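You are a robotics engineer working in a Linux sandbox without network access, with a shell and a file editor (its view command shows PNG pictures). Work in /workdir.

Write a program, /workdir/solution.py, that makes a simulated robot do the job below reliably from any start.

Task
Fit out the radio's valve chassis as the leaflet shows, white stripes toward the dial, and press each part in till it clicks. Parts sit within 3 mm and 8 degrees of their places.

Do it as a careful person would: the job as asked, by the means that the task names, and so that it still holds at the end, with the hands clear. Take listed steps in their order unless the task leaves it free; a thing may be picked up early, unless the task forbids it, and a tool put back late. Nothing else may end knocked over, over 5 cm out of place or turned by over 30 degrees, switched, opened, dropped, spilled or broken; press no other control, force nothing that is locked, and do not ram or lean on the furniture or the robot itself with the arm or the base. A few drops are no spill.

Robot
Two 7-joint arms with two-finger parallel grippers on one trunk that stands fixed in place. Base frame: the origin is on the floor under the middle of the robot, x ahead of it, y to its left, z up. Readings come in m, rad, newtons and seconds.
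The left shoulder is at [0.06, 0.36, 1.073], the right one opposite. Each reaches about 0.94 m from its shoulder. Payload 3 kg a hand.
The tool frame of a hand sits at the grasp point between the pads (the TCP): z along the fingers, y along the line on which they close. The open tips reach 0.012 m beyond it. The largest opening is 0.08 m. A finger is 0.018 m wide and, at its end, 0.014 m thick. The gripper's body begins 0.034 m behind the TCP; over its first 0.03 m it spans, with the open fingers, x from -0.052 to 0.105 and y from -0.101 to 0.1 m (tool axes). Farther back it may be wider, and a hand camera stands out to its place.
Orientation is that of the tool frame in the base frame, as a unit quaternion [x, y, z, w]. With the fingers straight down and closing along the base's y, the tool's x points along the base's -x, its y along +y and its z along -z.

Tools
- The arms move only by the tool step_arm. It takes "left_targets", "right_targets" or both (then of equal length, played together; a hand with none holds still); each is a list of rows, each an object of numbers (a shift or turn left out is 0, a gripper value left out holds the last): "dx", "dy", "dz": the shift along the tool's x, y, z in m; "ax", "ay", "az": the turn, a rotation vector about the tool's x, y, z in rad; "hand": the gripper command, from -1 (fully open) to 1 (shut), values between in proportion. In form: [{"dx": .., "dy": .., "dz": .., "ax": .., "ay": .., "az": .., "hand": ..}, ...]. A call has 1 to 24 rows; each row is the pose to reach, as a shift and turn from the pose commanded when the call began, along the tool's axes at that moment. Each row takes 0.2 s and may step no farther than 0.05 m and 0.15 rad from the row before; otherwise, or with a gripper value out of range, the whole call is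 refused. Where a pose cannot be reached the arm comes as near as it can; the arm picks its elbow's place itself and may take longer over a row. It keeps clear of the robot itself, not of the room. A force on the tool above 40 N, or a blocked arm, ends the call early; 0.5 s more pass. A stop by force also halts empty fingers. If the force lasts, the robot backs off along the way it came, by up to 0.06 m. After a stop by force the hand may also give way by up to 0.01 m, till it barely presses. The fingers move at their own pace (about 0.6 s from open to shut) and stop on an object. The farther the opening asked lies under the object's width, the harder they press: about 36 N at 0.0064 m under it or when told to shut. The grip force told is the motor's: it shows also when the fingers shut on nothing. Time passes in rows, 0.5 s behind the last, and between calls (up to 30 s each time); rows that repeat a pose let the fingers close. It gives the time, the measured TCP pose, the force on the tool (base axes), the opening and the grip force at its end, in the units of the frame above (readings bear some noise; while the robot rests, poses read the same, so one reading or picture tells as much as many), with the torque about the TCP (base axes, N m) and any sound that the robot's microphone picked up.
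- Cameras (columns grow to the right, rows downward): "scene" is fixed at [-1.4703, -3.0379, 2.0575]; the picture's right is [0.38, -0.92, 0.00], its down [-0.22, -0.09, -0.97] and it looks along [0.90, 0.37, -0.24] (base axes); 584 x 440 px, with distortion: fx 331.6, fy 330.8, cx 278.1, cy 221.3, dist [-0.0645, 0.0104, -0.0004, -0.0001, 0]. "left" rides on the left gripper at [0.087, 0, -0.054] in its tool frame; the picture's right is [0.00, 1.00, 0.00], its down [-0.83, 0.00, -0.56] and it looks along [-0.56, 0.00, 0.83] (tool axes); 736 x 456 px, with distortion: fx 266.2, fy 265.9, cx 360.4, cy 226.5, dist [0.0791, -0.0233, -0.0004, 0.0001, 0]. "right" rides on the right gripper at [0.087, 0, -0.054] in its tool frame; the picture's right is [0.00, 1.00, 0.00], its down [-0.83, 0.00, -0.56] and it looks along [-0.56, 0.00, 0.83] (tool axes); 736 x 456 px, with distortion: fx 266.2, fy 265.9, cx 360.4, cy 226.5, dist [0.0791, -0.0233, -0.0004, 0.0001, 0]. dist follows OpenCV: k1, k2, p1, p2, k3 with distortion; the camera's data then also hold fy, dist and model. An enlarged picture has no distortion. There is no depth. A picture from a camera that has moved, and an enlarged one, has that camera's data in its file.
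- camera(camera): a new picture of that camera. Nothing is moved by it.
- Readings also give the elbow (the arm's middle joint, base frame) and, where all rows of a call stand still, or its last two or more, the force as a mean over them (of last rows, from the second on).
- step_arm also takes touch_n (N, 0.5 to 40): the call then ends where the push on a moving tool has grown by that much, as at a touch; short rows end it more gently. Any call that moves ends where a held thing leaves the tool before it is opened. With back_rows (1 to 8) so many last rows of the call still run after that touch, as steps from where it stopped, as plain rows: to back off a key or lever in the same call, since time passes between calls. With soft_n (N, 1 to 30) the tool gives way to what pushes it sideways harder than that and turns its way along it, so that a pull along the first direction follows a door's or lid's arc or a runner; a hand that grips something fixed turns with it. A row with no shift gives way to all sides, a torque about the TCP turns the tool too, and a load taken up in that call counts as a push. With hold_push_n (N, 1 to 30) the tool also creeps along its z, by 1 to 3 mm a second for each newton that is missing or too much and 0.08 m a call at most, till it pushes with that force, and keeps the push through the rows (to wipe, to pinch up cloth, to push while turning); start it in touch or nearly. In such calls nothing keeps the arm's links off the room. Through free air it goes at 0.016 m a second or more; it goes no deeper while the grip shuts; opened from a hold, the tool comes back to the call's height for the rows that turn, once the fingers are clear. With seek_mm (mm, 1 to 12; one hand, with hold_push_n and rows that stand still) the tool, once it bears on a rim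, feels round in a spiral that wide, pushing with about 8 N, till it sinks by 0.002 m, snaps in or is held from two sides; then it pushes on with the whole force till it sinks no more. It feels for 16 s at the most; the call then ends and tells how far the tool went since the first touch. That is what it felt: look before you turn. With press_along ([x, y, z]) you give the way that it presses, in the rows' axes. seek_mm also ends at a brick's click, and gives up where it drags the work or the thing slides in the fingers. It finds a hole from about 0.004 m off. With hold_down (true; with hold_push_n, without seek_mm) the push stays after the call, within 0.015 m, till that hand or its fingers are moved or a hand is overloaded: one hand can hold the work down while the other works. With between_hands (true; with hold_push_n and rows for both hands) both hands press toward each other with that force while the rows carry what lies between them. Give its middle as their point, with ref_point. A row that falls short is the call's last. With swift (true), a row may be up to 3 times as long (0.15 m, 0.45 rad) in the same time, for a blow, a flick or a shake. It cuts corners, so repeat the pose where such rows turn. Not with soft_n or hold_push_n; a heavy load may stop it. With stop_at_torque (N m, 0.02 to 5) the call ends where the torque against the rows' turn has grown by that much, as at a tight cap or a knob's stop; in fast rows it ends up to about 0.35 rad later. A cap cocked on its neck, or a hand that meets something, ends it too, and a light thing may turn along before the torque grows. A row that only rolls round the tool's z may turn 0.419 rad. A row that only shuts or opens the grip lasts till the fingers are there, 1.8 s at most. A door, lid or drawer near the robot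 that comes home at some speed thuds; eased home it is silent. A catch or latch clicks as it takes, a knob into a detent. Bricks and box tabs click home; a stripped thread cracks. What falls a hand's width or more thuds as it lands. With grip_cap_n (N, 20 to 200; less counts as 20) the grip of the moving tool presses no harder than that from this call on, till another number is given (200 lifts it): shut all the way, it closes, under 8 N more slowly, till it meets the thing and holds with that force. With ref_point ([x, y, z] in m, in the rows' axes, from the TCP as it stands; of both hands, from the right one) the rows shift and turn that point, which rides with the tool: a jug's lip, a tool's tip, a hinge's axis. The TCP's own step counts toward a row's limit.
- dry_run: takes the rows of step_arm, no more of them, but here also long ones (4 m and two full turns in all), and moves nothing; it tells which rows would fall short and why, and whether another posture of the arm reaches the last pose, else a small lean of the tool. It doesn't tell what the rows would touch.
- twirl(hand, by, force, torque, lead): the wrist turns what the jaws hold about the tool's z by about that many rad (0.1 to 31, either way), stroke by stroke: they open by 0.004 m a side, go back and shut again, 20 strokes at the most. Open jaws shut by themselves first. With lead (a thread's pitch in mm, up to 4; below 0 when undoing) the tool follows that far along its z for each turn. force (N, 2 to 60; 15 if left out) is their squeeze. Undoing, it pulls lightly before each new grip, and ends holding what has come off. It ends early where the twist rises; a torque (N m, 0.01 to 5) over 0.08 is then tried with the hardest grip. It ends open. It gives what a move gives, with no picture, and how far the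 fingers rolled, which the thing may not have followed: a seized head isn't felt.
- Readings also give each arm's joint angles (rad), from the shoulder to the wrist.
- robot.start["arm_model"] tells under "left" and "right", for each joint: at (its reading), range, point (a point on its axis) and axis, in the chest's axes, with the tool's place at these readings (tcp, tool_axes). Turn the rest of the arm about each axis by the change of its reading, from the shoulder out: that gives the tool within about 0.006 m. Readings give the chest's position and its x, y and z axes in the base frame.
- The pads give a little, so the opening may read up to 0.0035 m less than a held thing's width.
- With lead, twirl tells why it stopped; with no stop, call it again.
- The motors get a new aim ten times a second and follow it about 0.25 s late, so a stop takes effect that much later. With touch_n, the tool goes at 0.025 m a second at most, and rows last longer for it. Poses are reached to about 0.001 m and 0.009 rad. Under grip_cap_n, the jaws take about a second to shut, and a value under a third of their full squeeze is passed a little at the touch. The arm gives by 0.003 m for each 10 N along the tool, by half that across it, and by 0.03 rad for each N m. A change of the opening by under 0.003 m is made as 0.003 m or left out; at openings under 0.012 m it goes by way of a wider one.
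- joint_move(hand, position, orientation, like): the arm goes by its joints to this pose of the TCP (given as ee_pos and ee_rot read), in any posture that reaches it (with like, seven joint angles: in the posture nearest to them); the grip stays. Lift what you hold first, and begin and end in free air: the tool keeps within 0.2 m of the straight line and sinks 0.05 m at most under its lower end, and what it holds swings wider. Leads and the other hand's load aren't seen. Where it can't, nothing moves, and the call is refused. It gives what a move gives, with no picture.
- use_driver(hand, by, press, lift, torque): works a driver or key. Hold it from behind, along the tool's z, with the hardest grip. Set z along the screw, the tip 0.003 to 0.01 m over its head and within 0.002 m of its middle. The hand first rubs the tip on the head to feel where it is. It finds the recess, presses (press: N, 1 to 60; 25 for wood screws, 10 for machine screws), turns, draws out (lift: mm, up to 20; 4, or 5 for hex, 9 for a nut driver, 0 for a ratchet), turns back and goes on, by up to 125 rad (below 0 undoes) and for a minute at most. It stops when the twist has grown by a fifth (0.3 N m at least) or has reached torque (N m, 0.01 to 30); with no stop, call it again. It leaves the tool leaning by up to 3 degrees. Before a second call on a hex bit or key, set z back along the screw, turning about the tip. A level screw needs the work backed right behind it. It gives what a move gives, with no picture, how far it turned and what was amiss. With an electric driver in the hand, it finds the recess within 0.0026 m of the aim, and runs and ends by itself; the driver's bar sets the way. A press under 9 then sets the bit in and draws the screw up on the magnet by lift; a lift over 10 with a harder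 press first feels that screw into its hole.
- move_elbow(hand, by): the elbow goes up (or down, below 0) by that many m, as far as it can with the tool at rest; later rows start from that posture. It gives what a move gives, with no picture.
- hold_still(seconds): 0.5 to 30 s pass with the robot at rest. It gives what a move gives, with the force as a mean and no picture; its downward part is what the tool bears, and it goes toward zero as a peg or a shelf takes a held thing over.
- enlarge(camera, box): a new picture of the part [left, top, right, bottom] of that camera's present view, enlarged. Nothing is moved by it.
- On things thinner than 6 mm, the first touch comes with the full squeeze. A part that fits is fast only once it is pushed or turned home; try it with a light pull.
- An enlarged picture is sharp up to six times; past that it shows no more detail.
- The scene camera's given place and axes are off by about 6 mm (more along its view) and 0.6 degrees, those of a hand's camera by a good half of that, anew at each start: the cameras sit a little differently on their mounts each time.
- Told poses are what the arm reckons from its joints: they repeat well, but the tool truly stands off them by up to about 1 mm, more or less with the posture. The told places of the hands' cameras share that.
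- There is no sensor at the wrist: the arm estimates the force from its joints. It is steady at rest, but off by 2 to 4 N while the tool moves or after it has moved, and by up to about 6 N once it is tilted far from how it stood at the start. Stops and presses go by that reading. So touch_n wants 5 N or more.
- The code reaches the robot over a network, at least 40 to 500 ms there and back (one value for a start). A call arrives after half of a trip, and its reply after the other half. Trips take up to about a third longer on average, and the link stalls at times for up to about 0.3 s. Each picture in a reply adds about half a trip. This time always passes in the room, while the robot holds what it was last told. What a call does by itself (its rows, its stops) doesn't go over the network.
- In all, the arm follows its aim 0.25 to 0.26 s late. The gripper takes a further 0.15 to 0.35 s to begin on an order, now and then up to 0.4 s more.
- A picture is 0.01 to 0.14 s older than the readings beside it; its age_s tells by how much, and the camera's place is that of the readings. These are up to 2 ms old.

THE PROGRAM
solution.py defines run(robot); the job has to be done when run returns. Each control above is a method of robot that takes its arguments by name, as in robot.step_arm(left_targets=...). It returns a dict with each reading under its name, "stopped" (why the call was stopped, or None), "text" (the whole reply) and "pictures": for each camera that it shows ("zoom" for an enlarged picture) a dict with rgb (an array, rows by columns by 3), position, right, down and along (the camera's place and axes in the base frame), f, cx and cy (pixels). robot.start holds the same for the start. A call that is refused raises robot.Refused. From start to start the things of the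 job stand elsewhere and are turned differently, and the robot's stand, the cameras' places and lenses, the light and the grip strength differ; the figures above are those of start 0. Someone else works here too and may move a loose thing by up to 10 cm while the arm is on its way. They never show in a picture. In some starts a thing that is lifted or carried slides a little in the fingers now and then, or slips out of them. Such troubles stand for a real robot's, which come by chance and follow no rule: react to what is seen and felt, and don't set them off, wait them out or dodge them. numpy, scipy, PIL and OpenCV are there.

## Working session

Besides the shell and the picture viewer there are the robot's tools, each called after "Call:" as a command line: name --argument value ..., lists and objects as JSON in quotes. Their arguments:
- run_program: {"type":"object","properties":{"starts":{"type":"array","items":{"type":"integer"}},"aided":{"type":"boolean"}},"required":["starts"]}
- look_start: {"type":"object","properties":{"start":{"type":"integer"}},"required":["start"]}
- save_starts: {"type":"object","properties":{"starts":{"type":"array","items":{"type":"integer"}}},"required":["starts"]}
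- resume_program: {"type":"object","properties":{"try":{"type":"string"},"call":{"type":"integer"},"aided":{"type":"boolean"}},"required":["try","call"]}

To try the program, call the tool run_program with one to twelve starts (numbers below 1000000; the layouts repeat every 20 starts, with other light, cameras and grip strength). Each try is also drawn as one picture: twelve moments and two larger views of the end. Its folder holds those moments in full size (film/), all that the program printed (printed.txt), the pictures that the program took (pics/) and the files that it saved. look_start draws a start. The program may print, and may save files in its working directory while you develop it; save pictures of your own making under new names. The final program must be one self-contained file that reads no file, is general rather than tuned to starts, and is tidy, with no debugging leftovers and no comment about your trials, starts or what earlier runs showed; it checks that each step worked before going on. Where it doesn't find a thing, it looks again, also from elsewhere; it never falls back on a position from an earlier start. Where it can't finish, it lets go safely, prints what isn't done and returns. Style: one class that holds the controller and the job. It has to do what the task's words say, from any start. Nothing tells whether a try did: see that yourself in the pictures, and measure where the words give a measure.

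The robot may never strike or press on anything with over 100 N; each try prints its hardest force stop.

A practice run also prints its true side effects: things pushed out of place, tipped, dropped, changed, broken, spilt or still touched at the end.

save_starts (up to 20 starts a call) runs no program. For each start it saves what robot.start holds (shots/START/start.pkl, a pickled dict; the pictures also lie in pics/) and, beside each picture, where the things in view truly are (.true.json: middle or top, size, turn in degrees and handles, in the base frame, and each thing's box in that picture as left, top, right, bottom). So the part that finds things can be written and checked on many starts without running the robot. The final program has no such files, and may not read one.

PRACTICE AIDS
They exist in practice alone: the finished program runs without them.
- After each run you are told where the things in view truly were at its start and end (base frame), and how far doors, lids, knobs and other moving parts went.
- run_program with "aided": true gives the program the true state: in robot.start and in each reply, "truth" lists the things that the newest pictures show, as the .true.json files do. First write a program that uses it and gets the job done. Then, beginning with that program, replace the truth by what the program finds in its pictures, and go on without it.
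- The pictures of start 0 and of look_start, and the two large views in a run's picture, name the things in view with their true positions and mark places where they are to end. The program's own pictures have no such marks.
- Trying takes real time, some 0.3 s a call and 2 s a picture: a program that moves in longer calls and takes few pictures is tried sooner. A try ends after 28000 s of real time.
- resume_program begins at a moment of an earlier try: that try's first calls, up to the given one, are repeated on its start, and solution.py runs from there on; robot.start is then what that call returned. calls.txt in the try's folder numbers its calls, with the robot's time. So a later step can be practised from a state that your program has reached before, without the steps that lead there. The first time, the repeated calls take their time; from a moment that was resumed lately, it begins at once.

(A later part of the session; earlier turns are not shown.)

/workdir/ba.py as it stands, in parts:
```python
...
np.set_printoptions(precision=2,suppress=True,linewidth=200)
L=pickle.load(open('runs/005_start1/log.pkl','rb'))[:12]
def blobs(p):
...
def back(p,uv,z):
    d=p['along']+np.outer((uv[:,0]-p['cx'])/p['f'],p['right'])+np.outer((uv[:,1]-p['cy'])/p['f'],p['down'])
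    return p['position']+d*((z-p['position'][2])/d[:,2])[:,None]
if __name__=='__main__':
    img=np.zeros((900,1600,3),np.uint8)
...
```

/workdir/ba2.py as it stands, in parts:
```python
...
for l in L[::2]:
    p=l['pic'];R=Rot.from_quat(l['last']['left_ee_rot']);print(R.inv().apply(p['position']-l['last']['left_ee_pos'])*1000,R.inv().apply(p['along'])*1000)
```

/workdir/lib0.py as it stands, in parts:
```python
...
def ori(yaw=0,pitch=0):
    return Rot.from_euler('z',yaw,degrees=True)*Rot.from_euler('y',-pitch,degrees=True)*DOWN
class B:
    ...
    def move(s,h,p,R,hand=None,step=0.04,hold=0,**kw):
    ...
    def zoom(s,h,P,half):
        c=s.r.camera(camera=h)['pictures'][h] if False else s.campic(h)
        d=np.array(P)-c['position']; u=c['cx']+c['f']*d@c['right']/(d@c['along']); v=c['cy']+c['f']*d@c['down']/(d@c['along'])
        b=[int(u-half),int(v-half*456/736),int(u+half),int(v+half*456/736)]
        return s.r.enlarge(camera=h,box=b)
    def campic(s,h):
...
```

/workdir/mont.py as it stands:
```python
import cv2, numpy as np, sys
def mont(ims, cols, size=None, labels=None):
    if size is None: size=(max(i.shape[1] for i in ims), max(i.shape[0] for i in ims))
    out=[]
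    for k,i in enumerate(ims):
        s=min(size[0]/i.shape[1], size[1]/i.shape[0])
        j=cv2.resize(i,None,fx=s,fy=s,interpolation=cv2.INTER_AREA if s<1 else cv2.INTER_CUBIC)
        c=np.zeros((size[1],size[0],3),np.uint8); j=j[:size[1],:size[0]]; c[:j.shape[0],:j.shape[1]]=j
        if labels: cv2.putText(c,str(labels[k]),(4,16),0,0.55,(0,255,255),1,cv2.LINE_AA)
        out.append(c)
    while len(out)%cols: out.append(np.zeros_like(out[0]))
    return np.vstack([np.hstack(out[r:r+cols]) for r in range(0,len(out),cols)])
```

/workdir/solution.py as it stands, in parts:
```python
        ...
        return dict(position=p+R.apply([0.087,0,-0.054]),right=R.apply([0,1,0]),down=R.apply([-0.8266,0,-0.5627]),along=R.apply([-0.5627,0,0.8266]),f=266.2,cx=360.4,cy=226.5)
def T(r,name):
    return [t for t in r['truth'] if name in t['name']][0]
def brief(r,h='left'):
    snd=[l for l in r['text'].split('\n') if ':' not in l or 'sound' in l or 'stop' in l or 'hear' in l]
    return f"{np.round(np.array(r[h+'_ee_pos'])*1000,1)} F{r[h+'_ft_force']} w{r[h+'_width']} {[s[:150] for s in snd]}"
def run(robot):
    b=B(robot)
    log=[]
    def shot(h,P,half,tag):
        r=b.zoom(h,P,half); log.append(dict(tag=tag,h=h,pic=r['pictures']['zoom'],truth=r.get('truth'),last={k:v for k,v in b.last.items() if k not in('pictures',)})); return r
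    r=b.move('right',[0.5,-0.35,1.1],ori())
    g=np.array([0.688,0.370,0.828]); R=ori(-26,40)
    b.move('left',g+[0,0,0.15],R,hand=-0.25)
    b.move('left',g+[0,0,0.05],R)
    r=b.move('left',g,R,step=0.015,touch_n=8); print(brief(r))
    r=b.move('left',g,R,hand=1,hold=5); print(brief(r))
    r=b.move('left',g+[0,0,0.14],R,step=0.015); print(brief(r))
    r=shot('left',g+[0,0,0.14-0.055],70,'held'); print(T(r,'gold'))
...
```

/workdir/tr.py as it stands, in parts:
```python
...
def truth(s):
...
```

View /workdir/v/b.png

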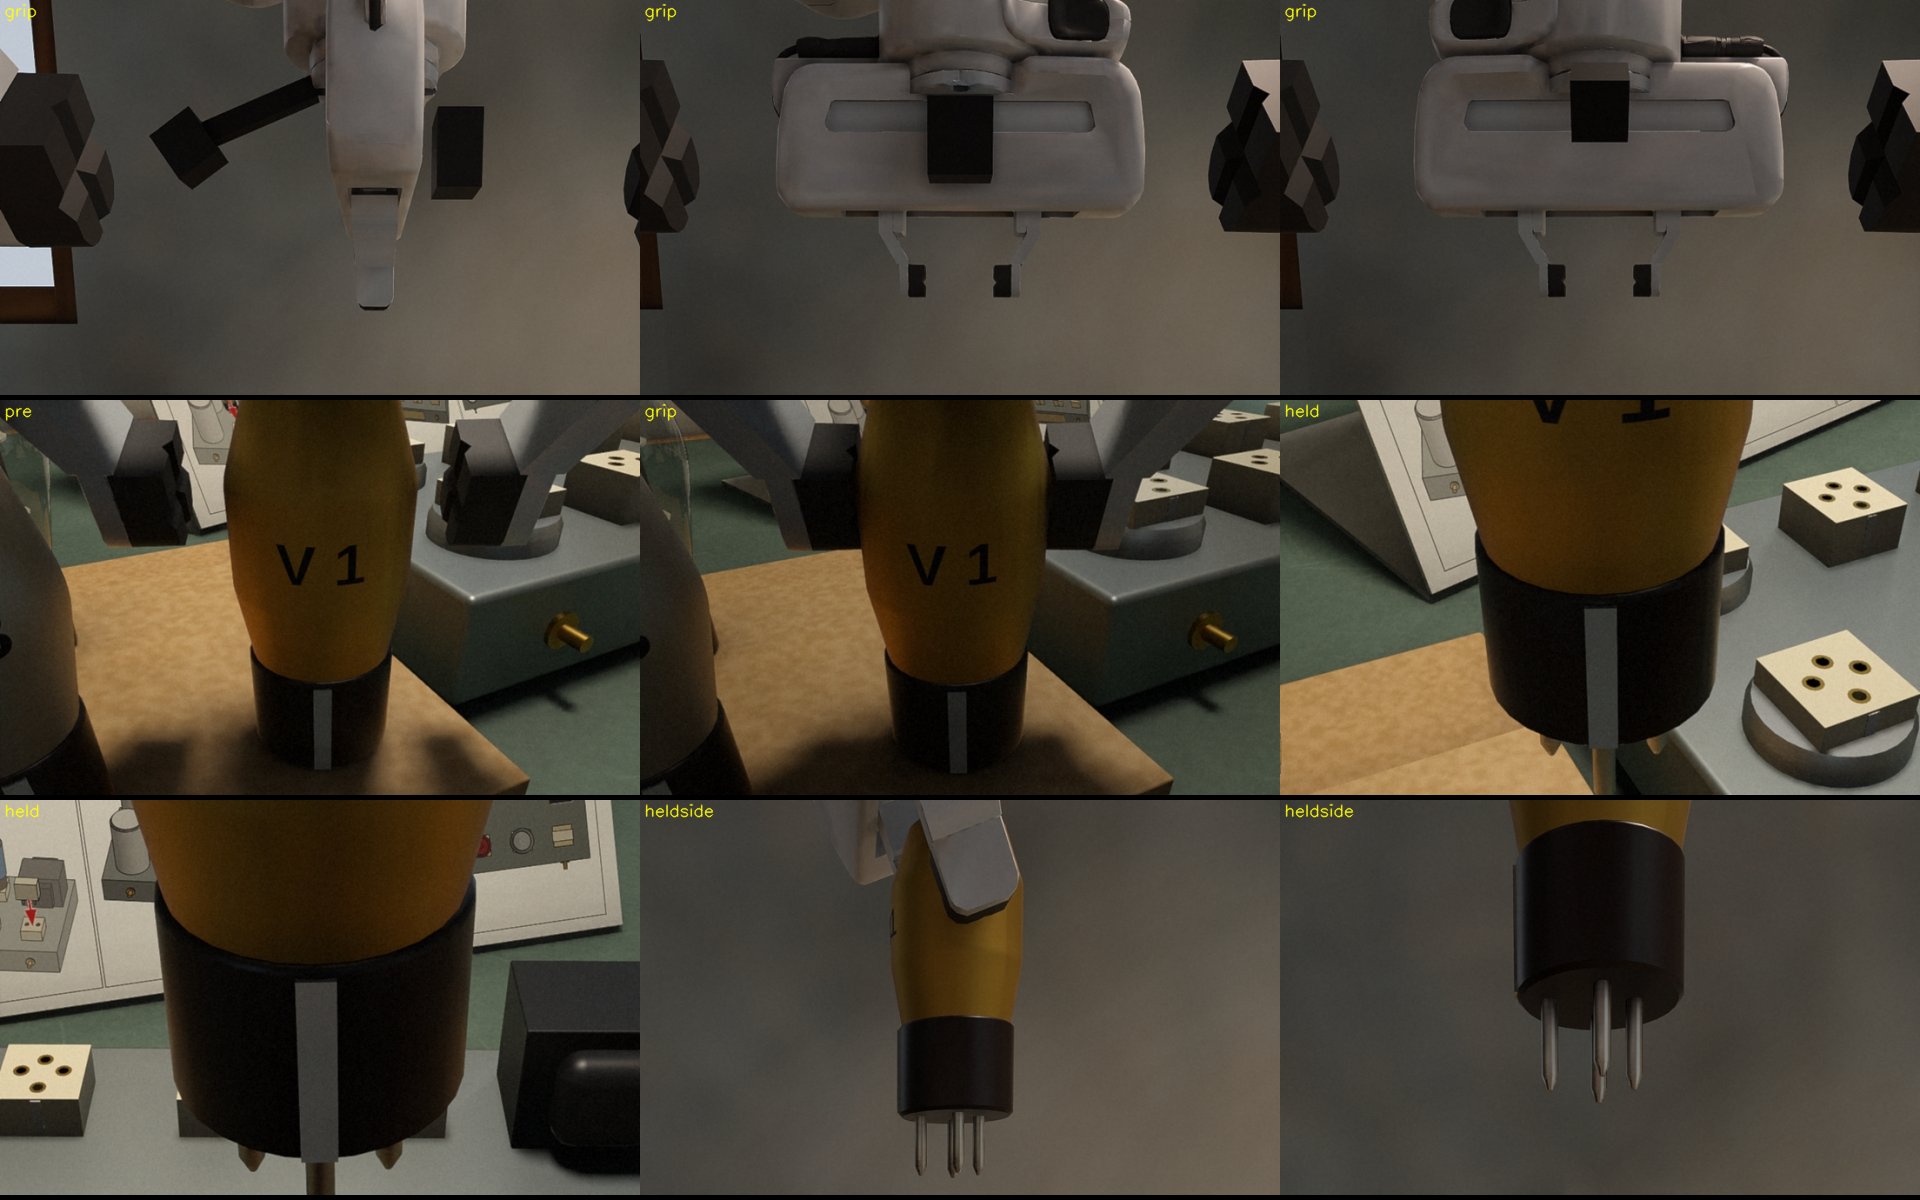

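```bash
cd /workdir; python3 - <<'E'
import re
s=open('lib0.py').read()
s=s.replace("""        b=[int(u-half),int(v-half*456/736),int(u+half),int(v+half*456/736)]
""","""        hv=half*456/736; u=np.clip(u,half,736-half); v=np.clip(v,hv,456-hv)
        b=[int(u-half),int(v-hv),int(u+half),int(v+hv)]
""")
s+='''
def T(r,name):
    return [t for t in r['truth'] if name in t['name']][0]
def brief(r,h='left'):
    snd=[l for l in r['text'].split('\\n') if ':' not in l or 'sound' in l or 'stopped' in l or 'hear' in l]
    return f"{np.round(np.array(r[h+'_ee_pos'])*1000,1)} F{r[h+'_ft_force']} w{r[h+'_width']} {[s[:150] for s in snd]}"
log=[]
def shot(b,h,P,half,tag):
    r=b.zoom(h,P,half); log.append(dict(tag=tag,h=h,pic=r['pictures']['zoom'],truth=r.get('truth'),last={k:v for k,v in b.last.items() if k not in('pictures',)}))
    pickle.dump(log,open('log.pkl','wb')); return r
def lookpose(P,az,el,dist,lead=12):
    R=ori(az,56-el+lead)
    a,e=np.radians([az,el])
    c=np.array(P)-dist*np.array([np.cos(a)*np.cos(e),np.sin(a)*np.cos(e),-np.sin(e)])
    return c-R.apply([0.087,0,-0.054]),R
'''
open('lib0.py','w').write(s)
E
cat lib0.py > solution.py; cat >> solution.py <<'E'
def run(robot):
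    b=B(robot)
    r=b.move('right',[0.5,-0.35,1.1],ori())
    V=np.array([0.72,0.45,0.81])
    for az,el,d in [(0,25,0.27),(25,25,0.27),(-30,25,0.27),(65,30,0.27),(0,55,0.27)]:
        p,R=lookpose(V,az,el,d)
        b.move('left',p+[0,0,.05],R); r=b.move('left',p,R,hold=2); print(np.round(p,3),brief(r))
        shot(b,'left',V,120,'v')
    b.move('left',[0.55,0.4,1.05],ori())
    V=np.array([0.74,-0.2,0.80])
    for az,el,d in [(0,25,0.27),(25,25,0.27),(-30,25,0.27),(-65,30,0.27),(0,55,0.27)]:
        p,R=lookpose(V,az,el,d)
        b.move('right',p+[0,0,.05],R); r=b.move('right',p,R,hold=2); print(np.round(p,3),brief(r,'right'))
        shot(b,'right',V,130,'c')
    C=np.array([0.785,0.133,0.795])
    for p,yaw,pitch in [([0.66,0.0,1.0],30,0),([0.66,0.02,0.98],60,20),([0.62,0.05,0.90],10,25)]:
        r=b.move('right',p,ori(yaw,pitch),hold=2)
        shot(b,'right',C,180,'ch')
    b.move('right',[0.62,-0.2,0.95],ori(0,0),hand=1)
    b.move('right',[0.63,-0.2,0.78],ori(0,20),hand=1)
    b.move('right',[0.62,-0.2,0.765],ori(0,20),hand=1)
    r=b.move('right',[0.675,-0.2,0.765],ori(0,20),step=0.004,touch_n=25); print(brief(r,'right'))
    b.move('right',[0.6,-0.2,0.8],ori(0,20))
    b.move('right',[0.5,-0.35,1.1],ori())
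    b.move('left',[0.62,0.13,0.95],ori(0,20),hand=1)
    b.move('left',[0.65,0.13,0.772],ori(0,20),hand=1)
    r=b.move('left',[0.71,0.13,0.772],ori(0,20),step=0.004,touch_n=25); print(brief(r))
    b.move('left',[0.65,0.13,0.772],ori(0,20),hand=1)
    b.move('left',[0.65,0.13,0.85],ori(0,0),hand=1)
    b.move('left',[0.745,0.132,0.83],ori(0,0),hand=1)
    r=b.move('left',[0.745,0.132,0.80],ori(0,0),step=0.002,touch_n=6); print('socket',brief(r))
    b.move('left',[0.745,0.132,0.83],ori(0,0),hand=1)
    b.move('left',[0.745,0.166,0.83],ori(0,0),hand=1)
    b.move('left',[0.65,0.166,0.83],ori(0,0),hand=1)
    b.move('left',[0.65,0.166,0.77],ori(0,0),hand=1)
    r=b.move('left',[0.65,0.166,0.74],ori(0,0),step=0.002,touch_n=6); print('table',brief(r))
    b.move('left',[0.65,0.166,0.9],ori(0,0),hand=1)
E
```

```text
(no output)
```

Call:
run_program --starts '[1]' --aided true

```text
start 1: the program ran to its end; ended at 78 s after 57 calls; force stops 0; side effects: none; picture: runs/007_start1/film.png
truly, at the start (base frame, m): valve chassis middle [0.781, 0.133, 0.79], turned -90.0 degrees; gold radio valve middle [0.688, 0.37, 0.805], turned -116.0 degrees; red radio valve middle [0.689, 0.502, 0.8], turned -71.0 degrees; grey radio valve middle [0.688, 0.436, 0.808], turned -81.0 degrees; tall clear radio valve middle [0.762, 0.501, 0.818], turned -61.0 degrees; round clear radio valve middle [0.761, 0.435, 0.806], turned -106.0 degrees; green coil middle [0.696, -0.274, 0.797], turned -63.0 degrees; orange coil middle [0.691, -0.142, 0.797], turned -108.0 degrees; blue capacitor middle [0.764, -0.14, 0.806], turned -73.0 degrees; white fuse plug middle [0.693, -0.208, 0.78], turned -88.0 degrees; screening can middle [0.839, -0.163, 0.798],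 turned -88.0 degrees; screening can middle [0.842, -0.243, 0.798], turned -88.0 degrees; coil board middle [0.766, -0.206, 0.756], turned -88.0 degrees; valve board middle [0.761, 0.435, 0.756], turned -91.0 degrees
truly, at the end (base frame, m): valve chassis middle [0.791, 0.133, 0.79], turned -90.0 degrees; gold radio valve middle [0.688, 0.37, 0.805], turned -116.0 degrees; red radio valve middle [0.689, 0.502, 0.8], turned -71.0 degrees; grey radio valve middle [0.688, 0.436, 0.808], turned -81.0 degrees; tall clear radio valve middle [0.762, 0.501, 0.818], turned -61.0 degrees; round clear radio valve middle [0.761, 0.435, 0.806], turned -106.0 degrees; green coil middle [0.722, -0.271, 0.797], turned -65.0 degrees; orange coil middle [0.722, -0.14, 0.797], turned -109.0 degrees; blue capacitor middle [0.795, -0.139, 0.806], turned -74.0 degrees; white fuse plug middle [0.723, -0.205, 0.78], turned -90.0 degrees; screening can middle [0.869, -0.164, 0.798], turned -89.0 degrees; screening can middle [0.87, -0.244, 0.798], turned -90.0 degrees; valve board middle [0.761, 0.435, 0.756], turned -91.0 degrees; radio leaflet middle [1.063, 0.158, 0.873], turned -75.0 degrees; coil board middle [0.796, -0.205, 0.756], turned -89.0 degrees
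[0.576 0.45  0.944] [575.4 450.4 944.3] F[1.1, 0.0, 2.1] w0.08 []
[0.589 0.389 0.944] [588.6 390.4 953.3] F[-1.1, 0.1, 1.1] w0.08 []
[0.595 0.522 0.944] [595.2 523.2 952.2] F[2.5, -1.9, 1.6] w0.08 []
[0.664 0.33  0.956] [595.  520.5 952.7] F[1.9, -1.2, 1.8] w0.08 ['the left forearm leant on something, up to 29 N', 'stopped in row 1 (left hand): the arm was blocked; the commanded pose is now the measured one']
[0.662 0.45  0.998] [661.9 449.8 997.9] F[0.3, 0.2, 0.4] w0.08 []
[ 0.596 -0.2    0.934] [ 595.9 -199.2  934. ] F[0.7, -0.5, -1.0] w0.08 []
[ 0.609 -0.261  0.934] [ 609.8 -260.2  933.2] F[0.6, 0.7, -0.2] w0.08 []
[ 0.615 -0.128  0.934] [ 615.6 -127.1  933.9] F[0.6, 0.8, -0.6] w0.08 []
[ 0.684 -0.08   0.946] [684.5 -79.7 945.4] F[1.7, 0.8, 0.2] w0.08 []
[ 0.682 -0.2    0.988] [ 682.5 -199.3  987.6] F[0.9, -0.1, 1.1] w0.08 []
[ 673.3 -199.5  763.7] F[-5.7, 0.4, -0.3] w0.0 []
[699.2 129.3 767.4] F[0.1, -0.5, 1.7] w0.0 ["stopped in row 15 (left hand): the force on the tool changed by as much as was asked; the commanded pose now lies on the row's line, as far along as t"]
socket [745.1 131.7 816.3] F[-0.2, 0.0, 1.6] w0.0 ["stopped in row 10 (left hand): the force on the tool changed by as much as was asked; the commanded pose now lies on the row's line, as far along as t"]
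table [649.4 165.2 752.3] F[-1.1, -0.6, 1.9] w0.0 ["stopped in row 12 (left hand): the force on the tool changed by as much as was asked; the commanded pose now lies on the row's line, as far along as t"]
```

```bash
cd /workdir; d=$(ls -d runs/*|tail -1); echo $d; rm v/b.png; python3 -c "
import cv2,pickle
from mont import mont
L=pickle.load(open('$d/log.pkl','rb'))
ims=[l['pic']['rgb'][::-1,::-1,::-1].copy() for l in L]
cv2.imwrite('v/b.png',mont(ims[:12],3,(640,400),[str(i)+l['tag'] for i,l in enumerate(L)]))
"
```

```text
runs/007_start1
```

View /workdir/v/b.png

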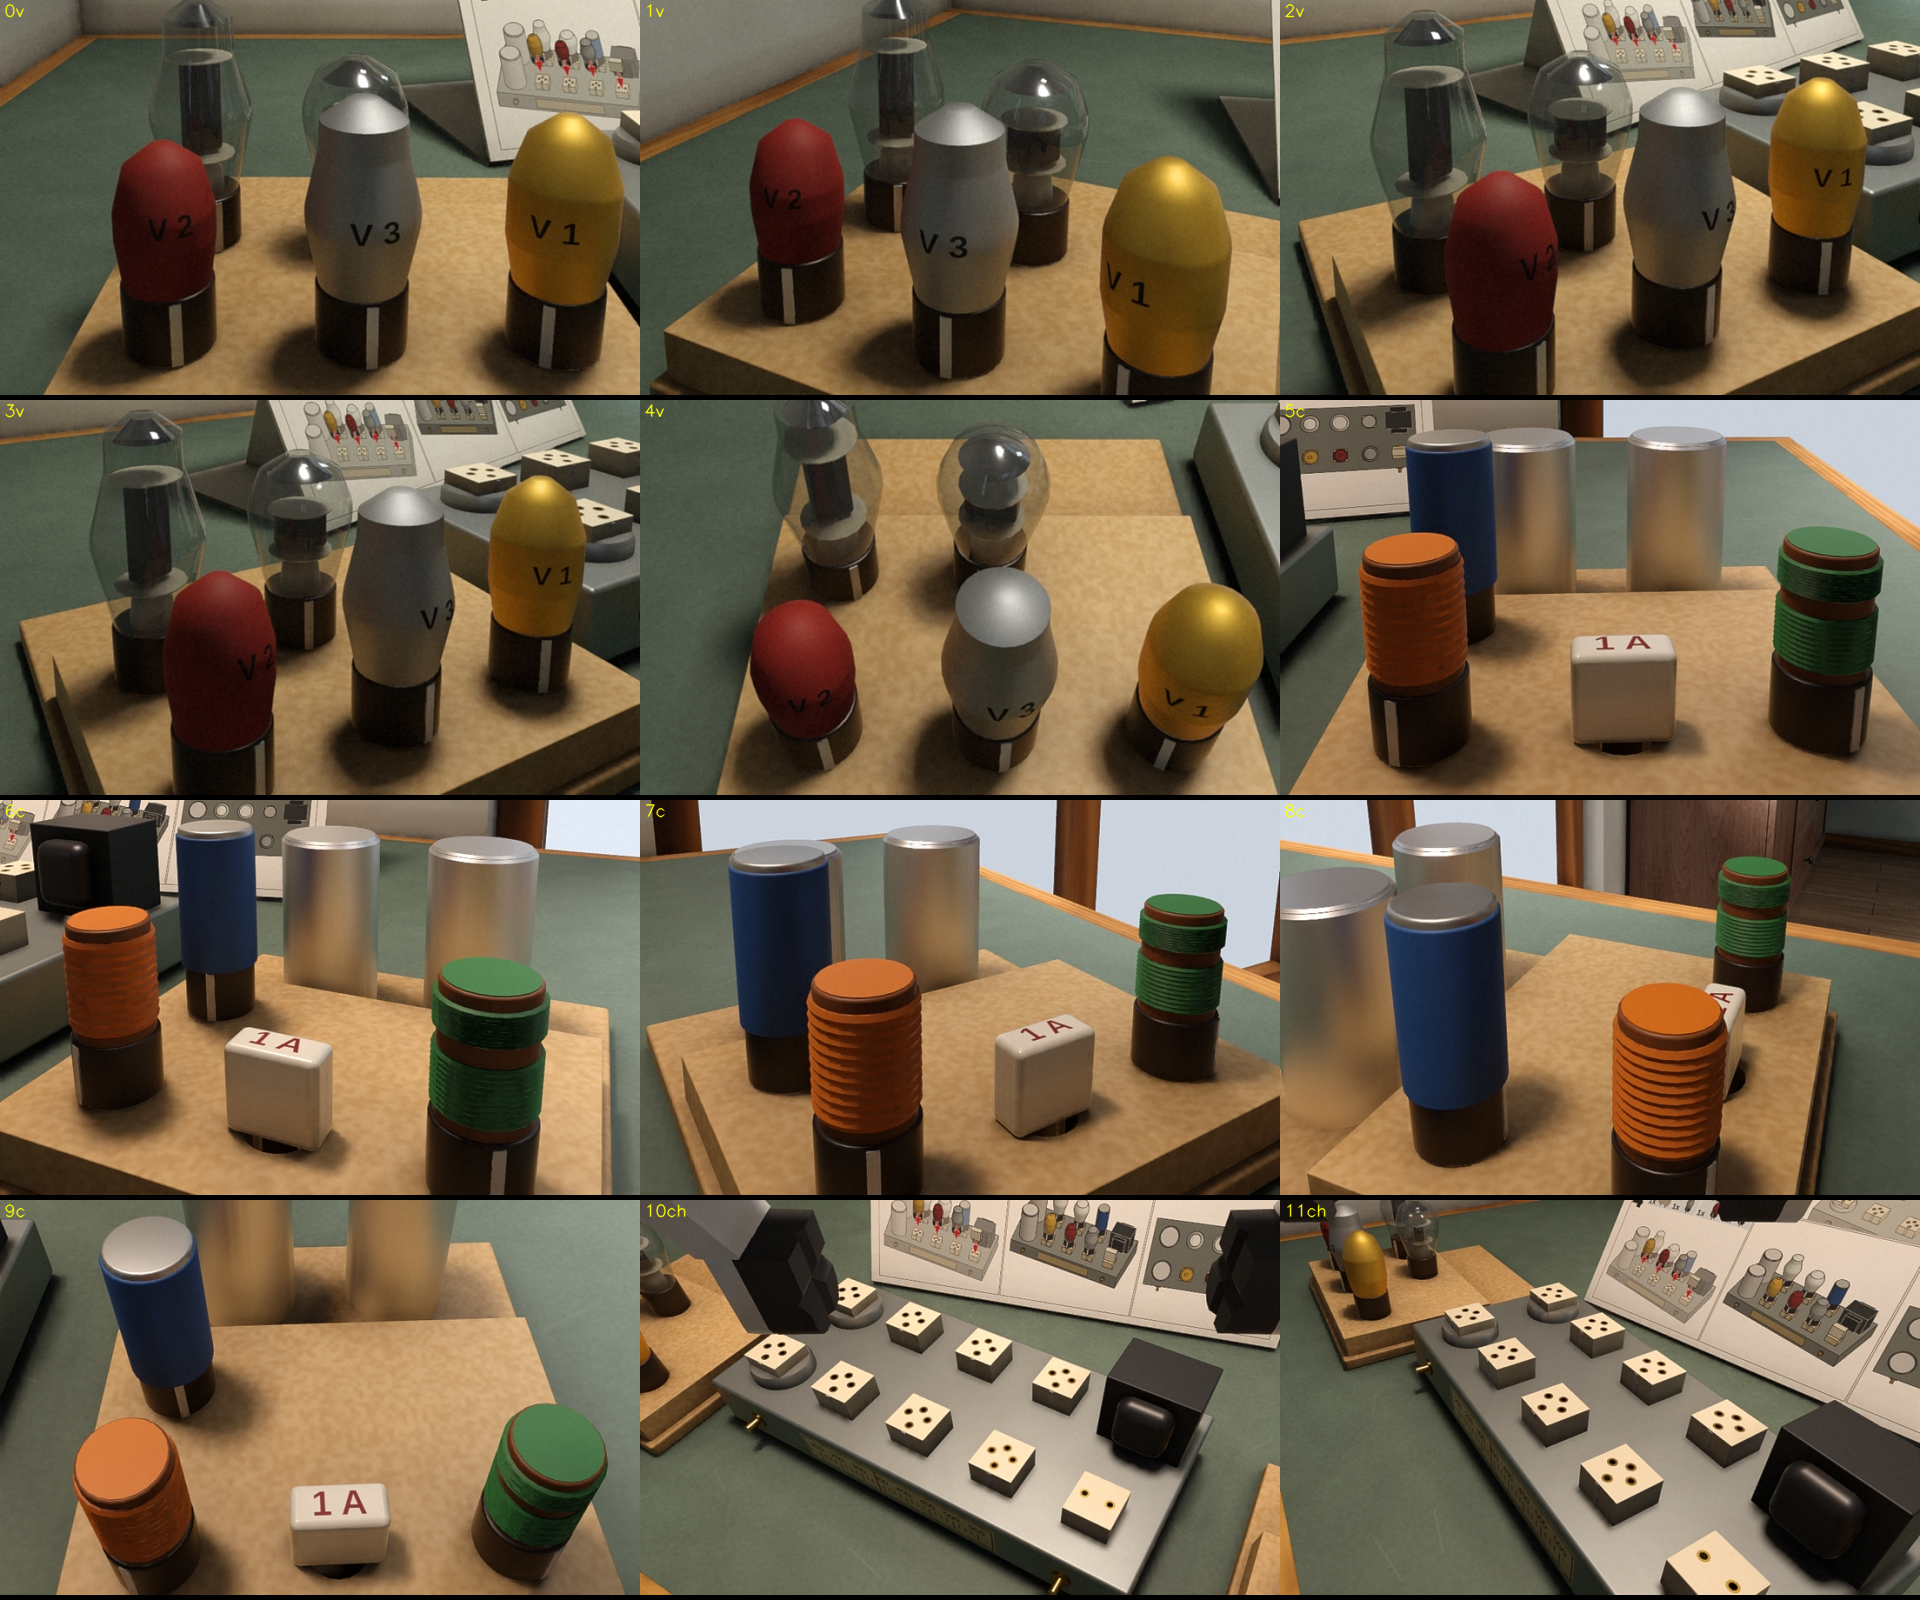

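```bash
cd /workdir
cat > meas.py <<'E'
from ba import *
from mont import mont
def cam(l,m):
    p=l['pic']; Rc=Rot.from_matrix(np.c_[p['right'],p['down'],p['along']]).as_matrix()
    return p['position']+Rc@m[:3], Rc@Rot.from_rotvec(m[3:6]).as_matrix()
def proj(l,m,P):
    c,R=cam(l,m);q=(P-c)@R;p=l['pic']
    return q[...,:2]/q[...,2:]*p['f']+[p['cx'],p['cy']]
ML=np.array([0.2,1.3,-6.5,-1.9,-3.9,4.5])*1e-3
def rect(l,m,O,u,v,ur,vr,s=4,gain=1.5):
    U,V=np.meshgrid(np.arange(ur[0]*s,ur[1]*s)/s,np.arange(vr[1]*s,vr[0]*s,-1)/s)
    q=proj(l,m,O+(U[...,None]*u+V[...,None]*v)/1000).astype(np.float32)
    im=cv2.remap(l['pic']['rgb'][...,::-1],q[...,0],q[...,1],cv2.INTER_CUBIC)
    im=(255*(im/255.)**(1/gain)).astype(np.uint8).copy(); o=im.copy()
    for a in range(-200,200,10):
        x=int((a-ur[0])*s);y=int((vr[1]-a)*s)
        cv2.line(o,(x,0),(x,9999),(255,255,0),1);cv2.line(o,(0,y),(9999,y),(255,255,0),1)
    im=cv2.addWeighted(im,.7,o,.3,0)
    for a in range(-200,200,20):
        cv2.putText(im,str(a),(int((a-ur[0])*s),10),0,.35,(0,255,255));cv2.putText(im,str(a),(0,int((vr[1]-a)*s)),0,.35,(0,255,255))
    return im
if __name__=='__main__':
    L7=pickle.load(open('runs/007_start1/log.pkl','rb'))
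    out=[]
    for k,m,P in [(0,ML,(.688,.370)),(0,ML,(.689,.502)),(0,ML,(.688,.436)),(3,ML,(.762,.501)),(3,ML,(.761,.435)),(5,0*ML,(.696,-.274)),(5,0*ML,(.691,-.142)),(8,0*ML,(.764,-.14)),(6,0*ML,(.839,-.163))]:
        l=L7[k];O=np.r_[P,.772];d=O-cam(l,m)[0];u=np.cross(d,[0,0,1]);u/=np.linalg.norm(u)
        out.append(rect(l,m,O,u,np.array([0,0,1.]),(-27,27),(-12,114)))
    cv2.imwrite('v/a.png',np.hstack(out))
    L5=pickle.load(open('runs/005_start1/log.pkl','rb'))
    out=[]
    for k,ax in [(12,0),(13,1)]:
        l=L5[k];R=Rot.from_quat(l['last']['left_ee_rot']).as_matrix()
        out.append(rect(l,0*ML,np.array(l['last']['left_ee_pos']),R[:,ax],-R[:,2],(-70,120),(-20,150),gain=2))
    l=L5[19];out.append(rect(l,0*ML,np.array(l['last']['left_ee_pos']),np.array([1.,0,0]),np.array([0,0,1.]),(-50,40),(-120,50),gain=2))
    cv2.imwrite('v/b.png',np.hstack(out))
E
python3 meas.py; python3 -c "
from tr import *
print([truth(s)['valve chassis']['foot_top_z'] for s in range(20)])"
```

```text
[[0.74, 0.841], [0.74, 0.841], [0.74, 0.841], [0.74, 0.841], [0.74, 0.841], [0.74, 0.841], [0.74, 0.841], [0.74, 0.841], [0.74, 0.841], [0.74, 0.841], [0.74, 0.841], [0.74, 0.841], [0.74, 0.841], [0.74, 0.841], [0.74, 0.841], [0.74, 0.841], [0.74, 0.841], [0.74, 0.841], [0.74, 0.841], [0.74, 0.841]]
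```

View /workdir/v/a.png

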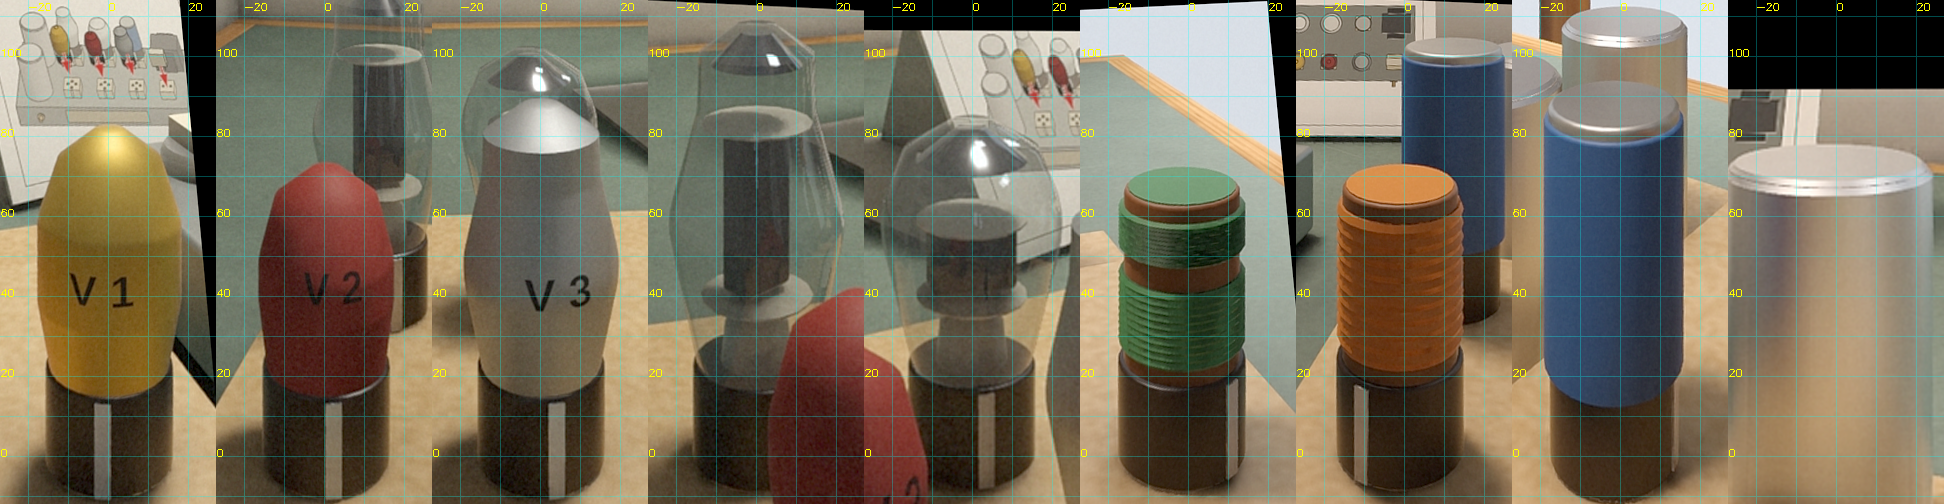

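View /workdir/v/b.png

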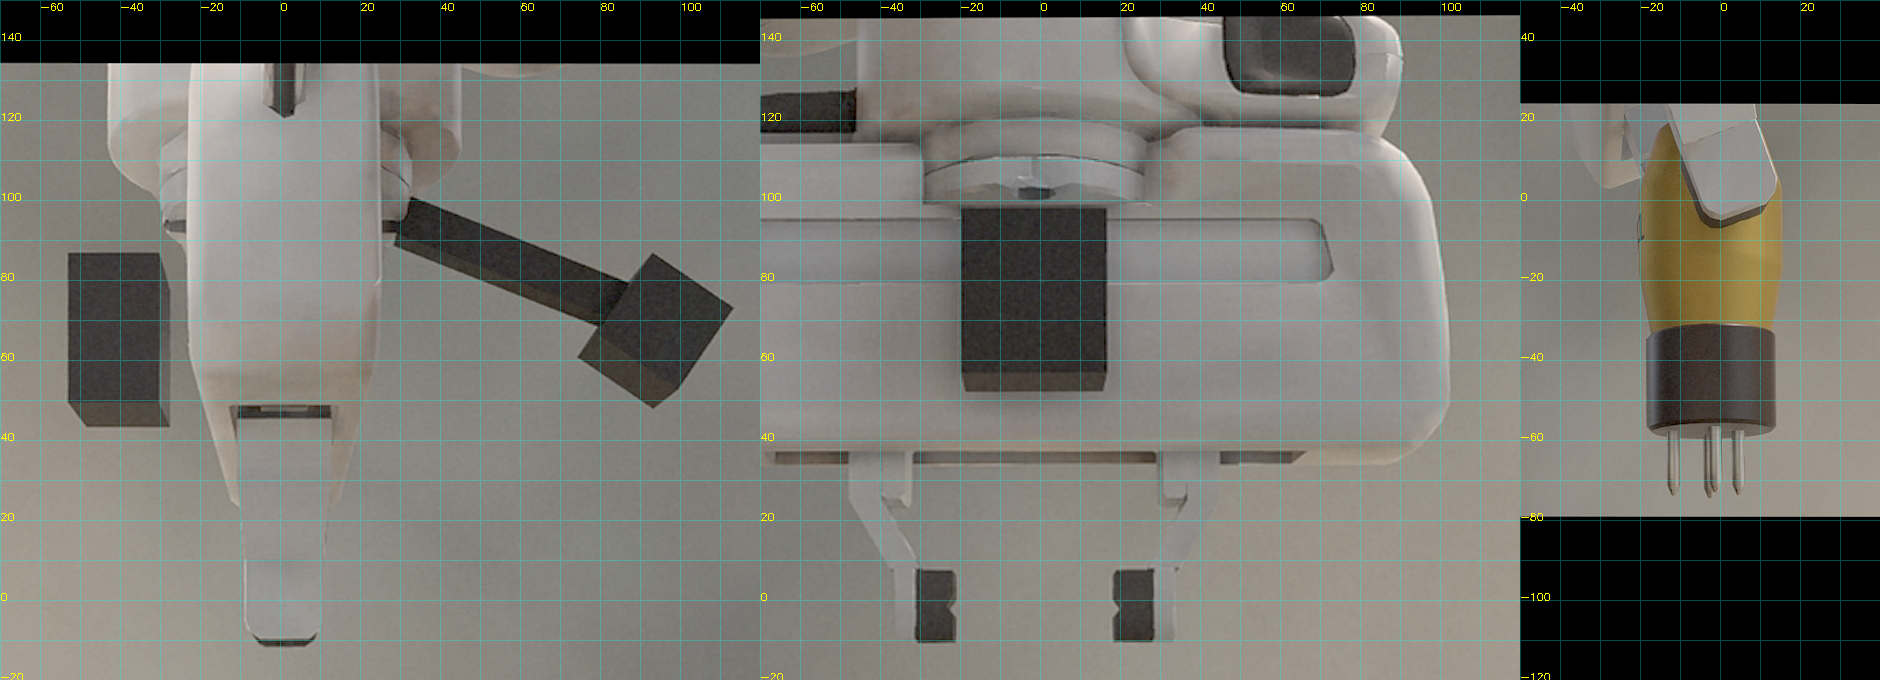

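```bash
cd /workdir
python3 - <<'E'
from meas import *
L7=pickle.load(open('runs/007_start1/log.pkl','rb'))
for l in L7: h=l['h'];print(l['last'][h+'_ee_pos'],l['last'][h+'_joint angles'],l['last'][h+'_elbow'])
d=pickle.load(open('shots/12/start.pkl','rb'))
def bk(p,uv,z):
    K=np.array([[p['f'],0,p['cx']],[0,p['fy'],p['cy']],[0,0,1]]);n=cv2.undistortPoints(np.array([uv],float),K,p['dist'])[0,0]
    d=p['along']+n[0]*p['right']+n[1]*p['down'];return p['position']+d*(z-p['position'][2])/d[2]
s=736/480
print('wall foot',bk(d['pictures']['left'],(268*s,50*s),0.0),bk(d['pictures']['left'],(265*s,120*s),0.0),'table corner',bk(d['pictures']['left'],(295*s,187*s),0.74))
for k,uv in [(0,(478,118)),(1,(432,62)),(4,(463,44)),(5,(436,120)),(7,(449,64)),(8,(454,62)),(10,(440,100))]:
    d=pickle.load(open(f'shots/{k}/start.pkl','rb'));print(k,bk(d['pictures']['left'],(uv[0]*s,uv[1]*s),0.74)*1000)
p=L7[10]
o=[rect(p,0*ML,np.array([.787,.132,z]),np.array([0,-1.,0]),np.array([1.,0,0]),(-190,190),(-110,100),s=2.5) for z in (.804,.786)]
o+=[rect(p,0*ML,np.array([.787,.132,z]),np.array([0,-1.,0]),np.array([1.,0,0]),(-190,190),(-110,100),s=2.5) for z in (.796,.841)]
cv2.imwrite('v/a.png',np.vstack([np.hstack(o[:2]),np.hstack(o[2:])]))
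E
```

```text
[0.5754, 0.4504, 0.9443] [1.824, -0.271, -2.004, 2.697, 0.129, -0.407, -0.421] [0.162, 0.455, 1.368]
[0.5886, 0.3904, 0.9533] [2.852, -0.248, -2.578, 2.443, 1.3, -0.571, -0.789] [0.212, 0.3589, 1.3619]
[0.5952, 0.5232, 0.9522] [1.311, -0.867, -1.801, 2.423, -0.649, 0.213, -0.637] [0.0731, 0.625, 1.2631]
[0.595, 0.5205, 0.9527] [1.295, -0.949, -1.794, 2.402, -0.855, 0.265, -0.489] [0.0651, 0.6389, 1.2422]
[0.6619, 0.4498, 0.9979] [1.813, -0.469, -1.904, 2.093, -0.623, 0.738, 0.257] [0.1758, 0.5042, 1.3431]
[0.5959, -0.1992, 0.934] [-0.408, 0.211, 0.625, 2.318, -1.997, 0.251, 2.079] [0.1999, -0.368, 1.3679]
[0.6098, -0.2602, 0.9332] [-0.963, 0.494, 0.97, 2.192, -2.368, -0.014, 1.747] [0.2249, -0.4779, 1.329]
[0.6156, -0.1271, 0.9339] [0.103, 0.298, 0.407, 2.166, -1.351, 0.747, 2.07] [0.221, -0.3109, 1.3529]
[0.6845, -0.0797, 0.9454] [0.546, 0.614, 0.037, 1.559, -0.74, 1.192, 2.077] [0.2718, -0.228, 1.284]
[0.6825, -0.1993, 0.9876] [0.014, 0.283, 0.257, 1.995, -0.209, 0.658, 0.408] [0.2251, -0.3368, 1.3539]
[0.6606, 0.0002, 0.9989] [0.227, 0.569, 0.4, 1.492, -0.237, 1.129, 0.154] [0.281, -0.276, 1.298]
[0.6602, 0.0201, 0.9803] [0.024, 0.522, 0.578, 1.787, -0.175, 0.604, -0.424] [0.276, -0.3099, 1.3131]
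[0.6207, 0.0506, 0.9003] [0.663, 0.529, -0.04, 1.911, -0.508, 0.346, 0.904] [0.2439, -0.221, 1.3038]
wall foot [0.29 0.76 0.  ] [0.69 0.78 0.  ] table corner [0.54 0.74 0.74]
0 [545.95 744.56 740.  ]
1 [547.54 733.25 740.  ]
4 [552.09 741.78 740.  ]
5 [547.45 753.05 740.  ]
7 [547.   730.21 740.  ]
8 [543.35 739.8  740.  ]
10 [553.1 741.8 740. ]
```

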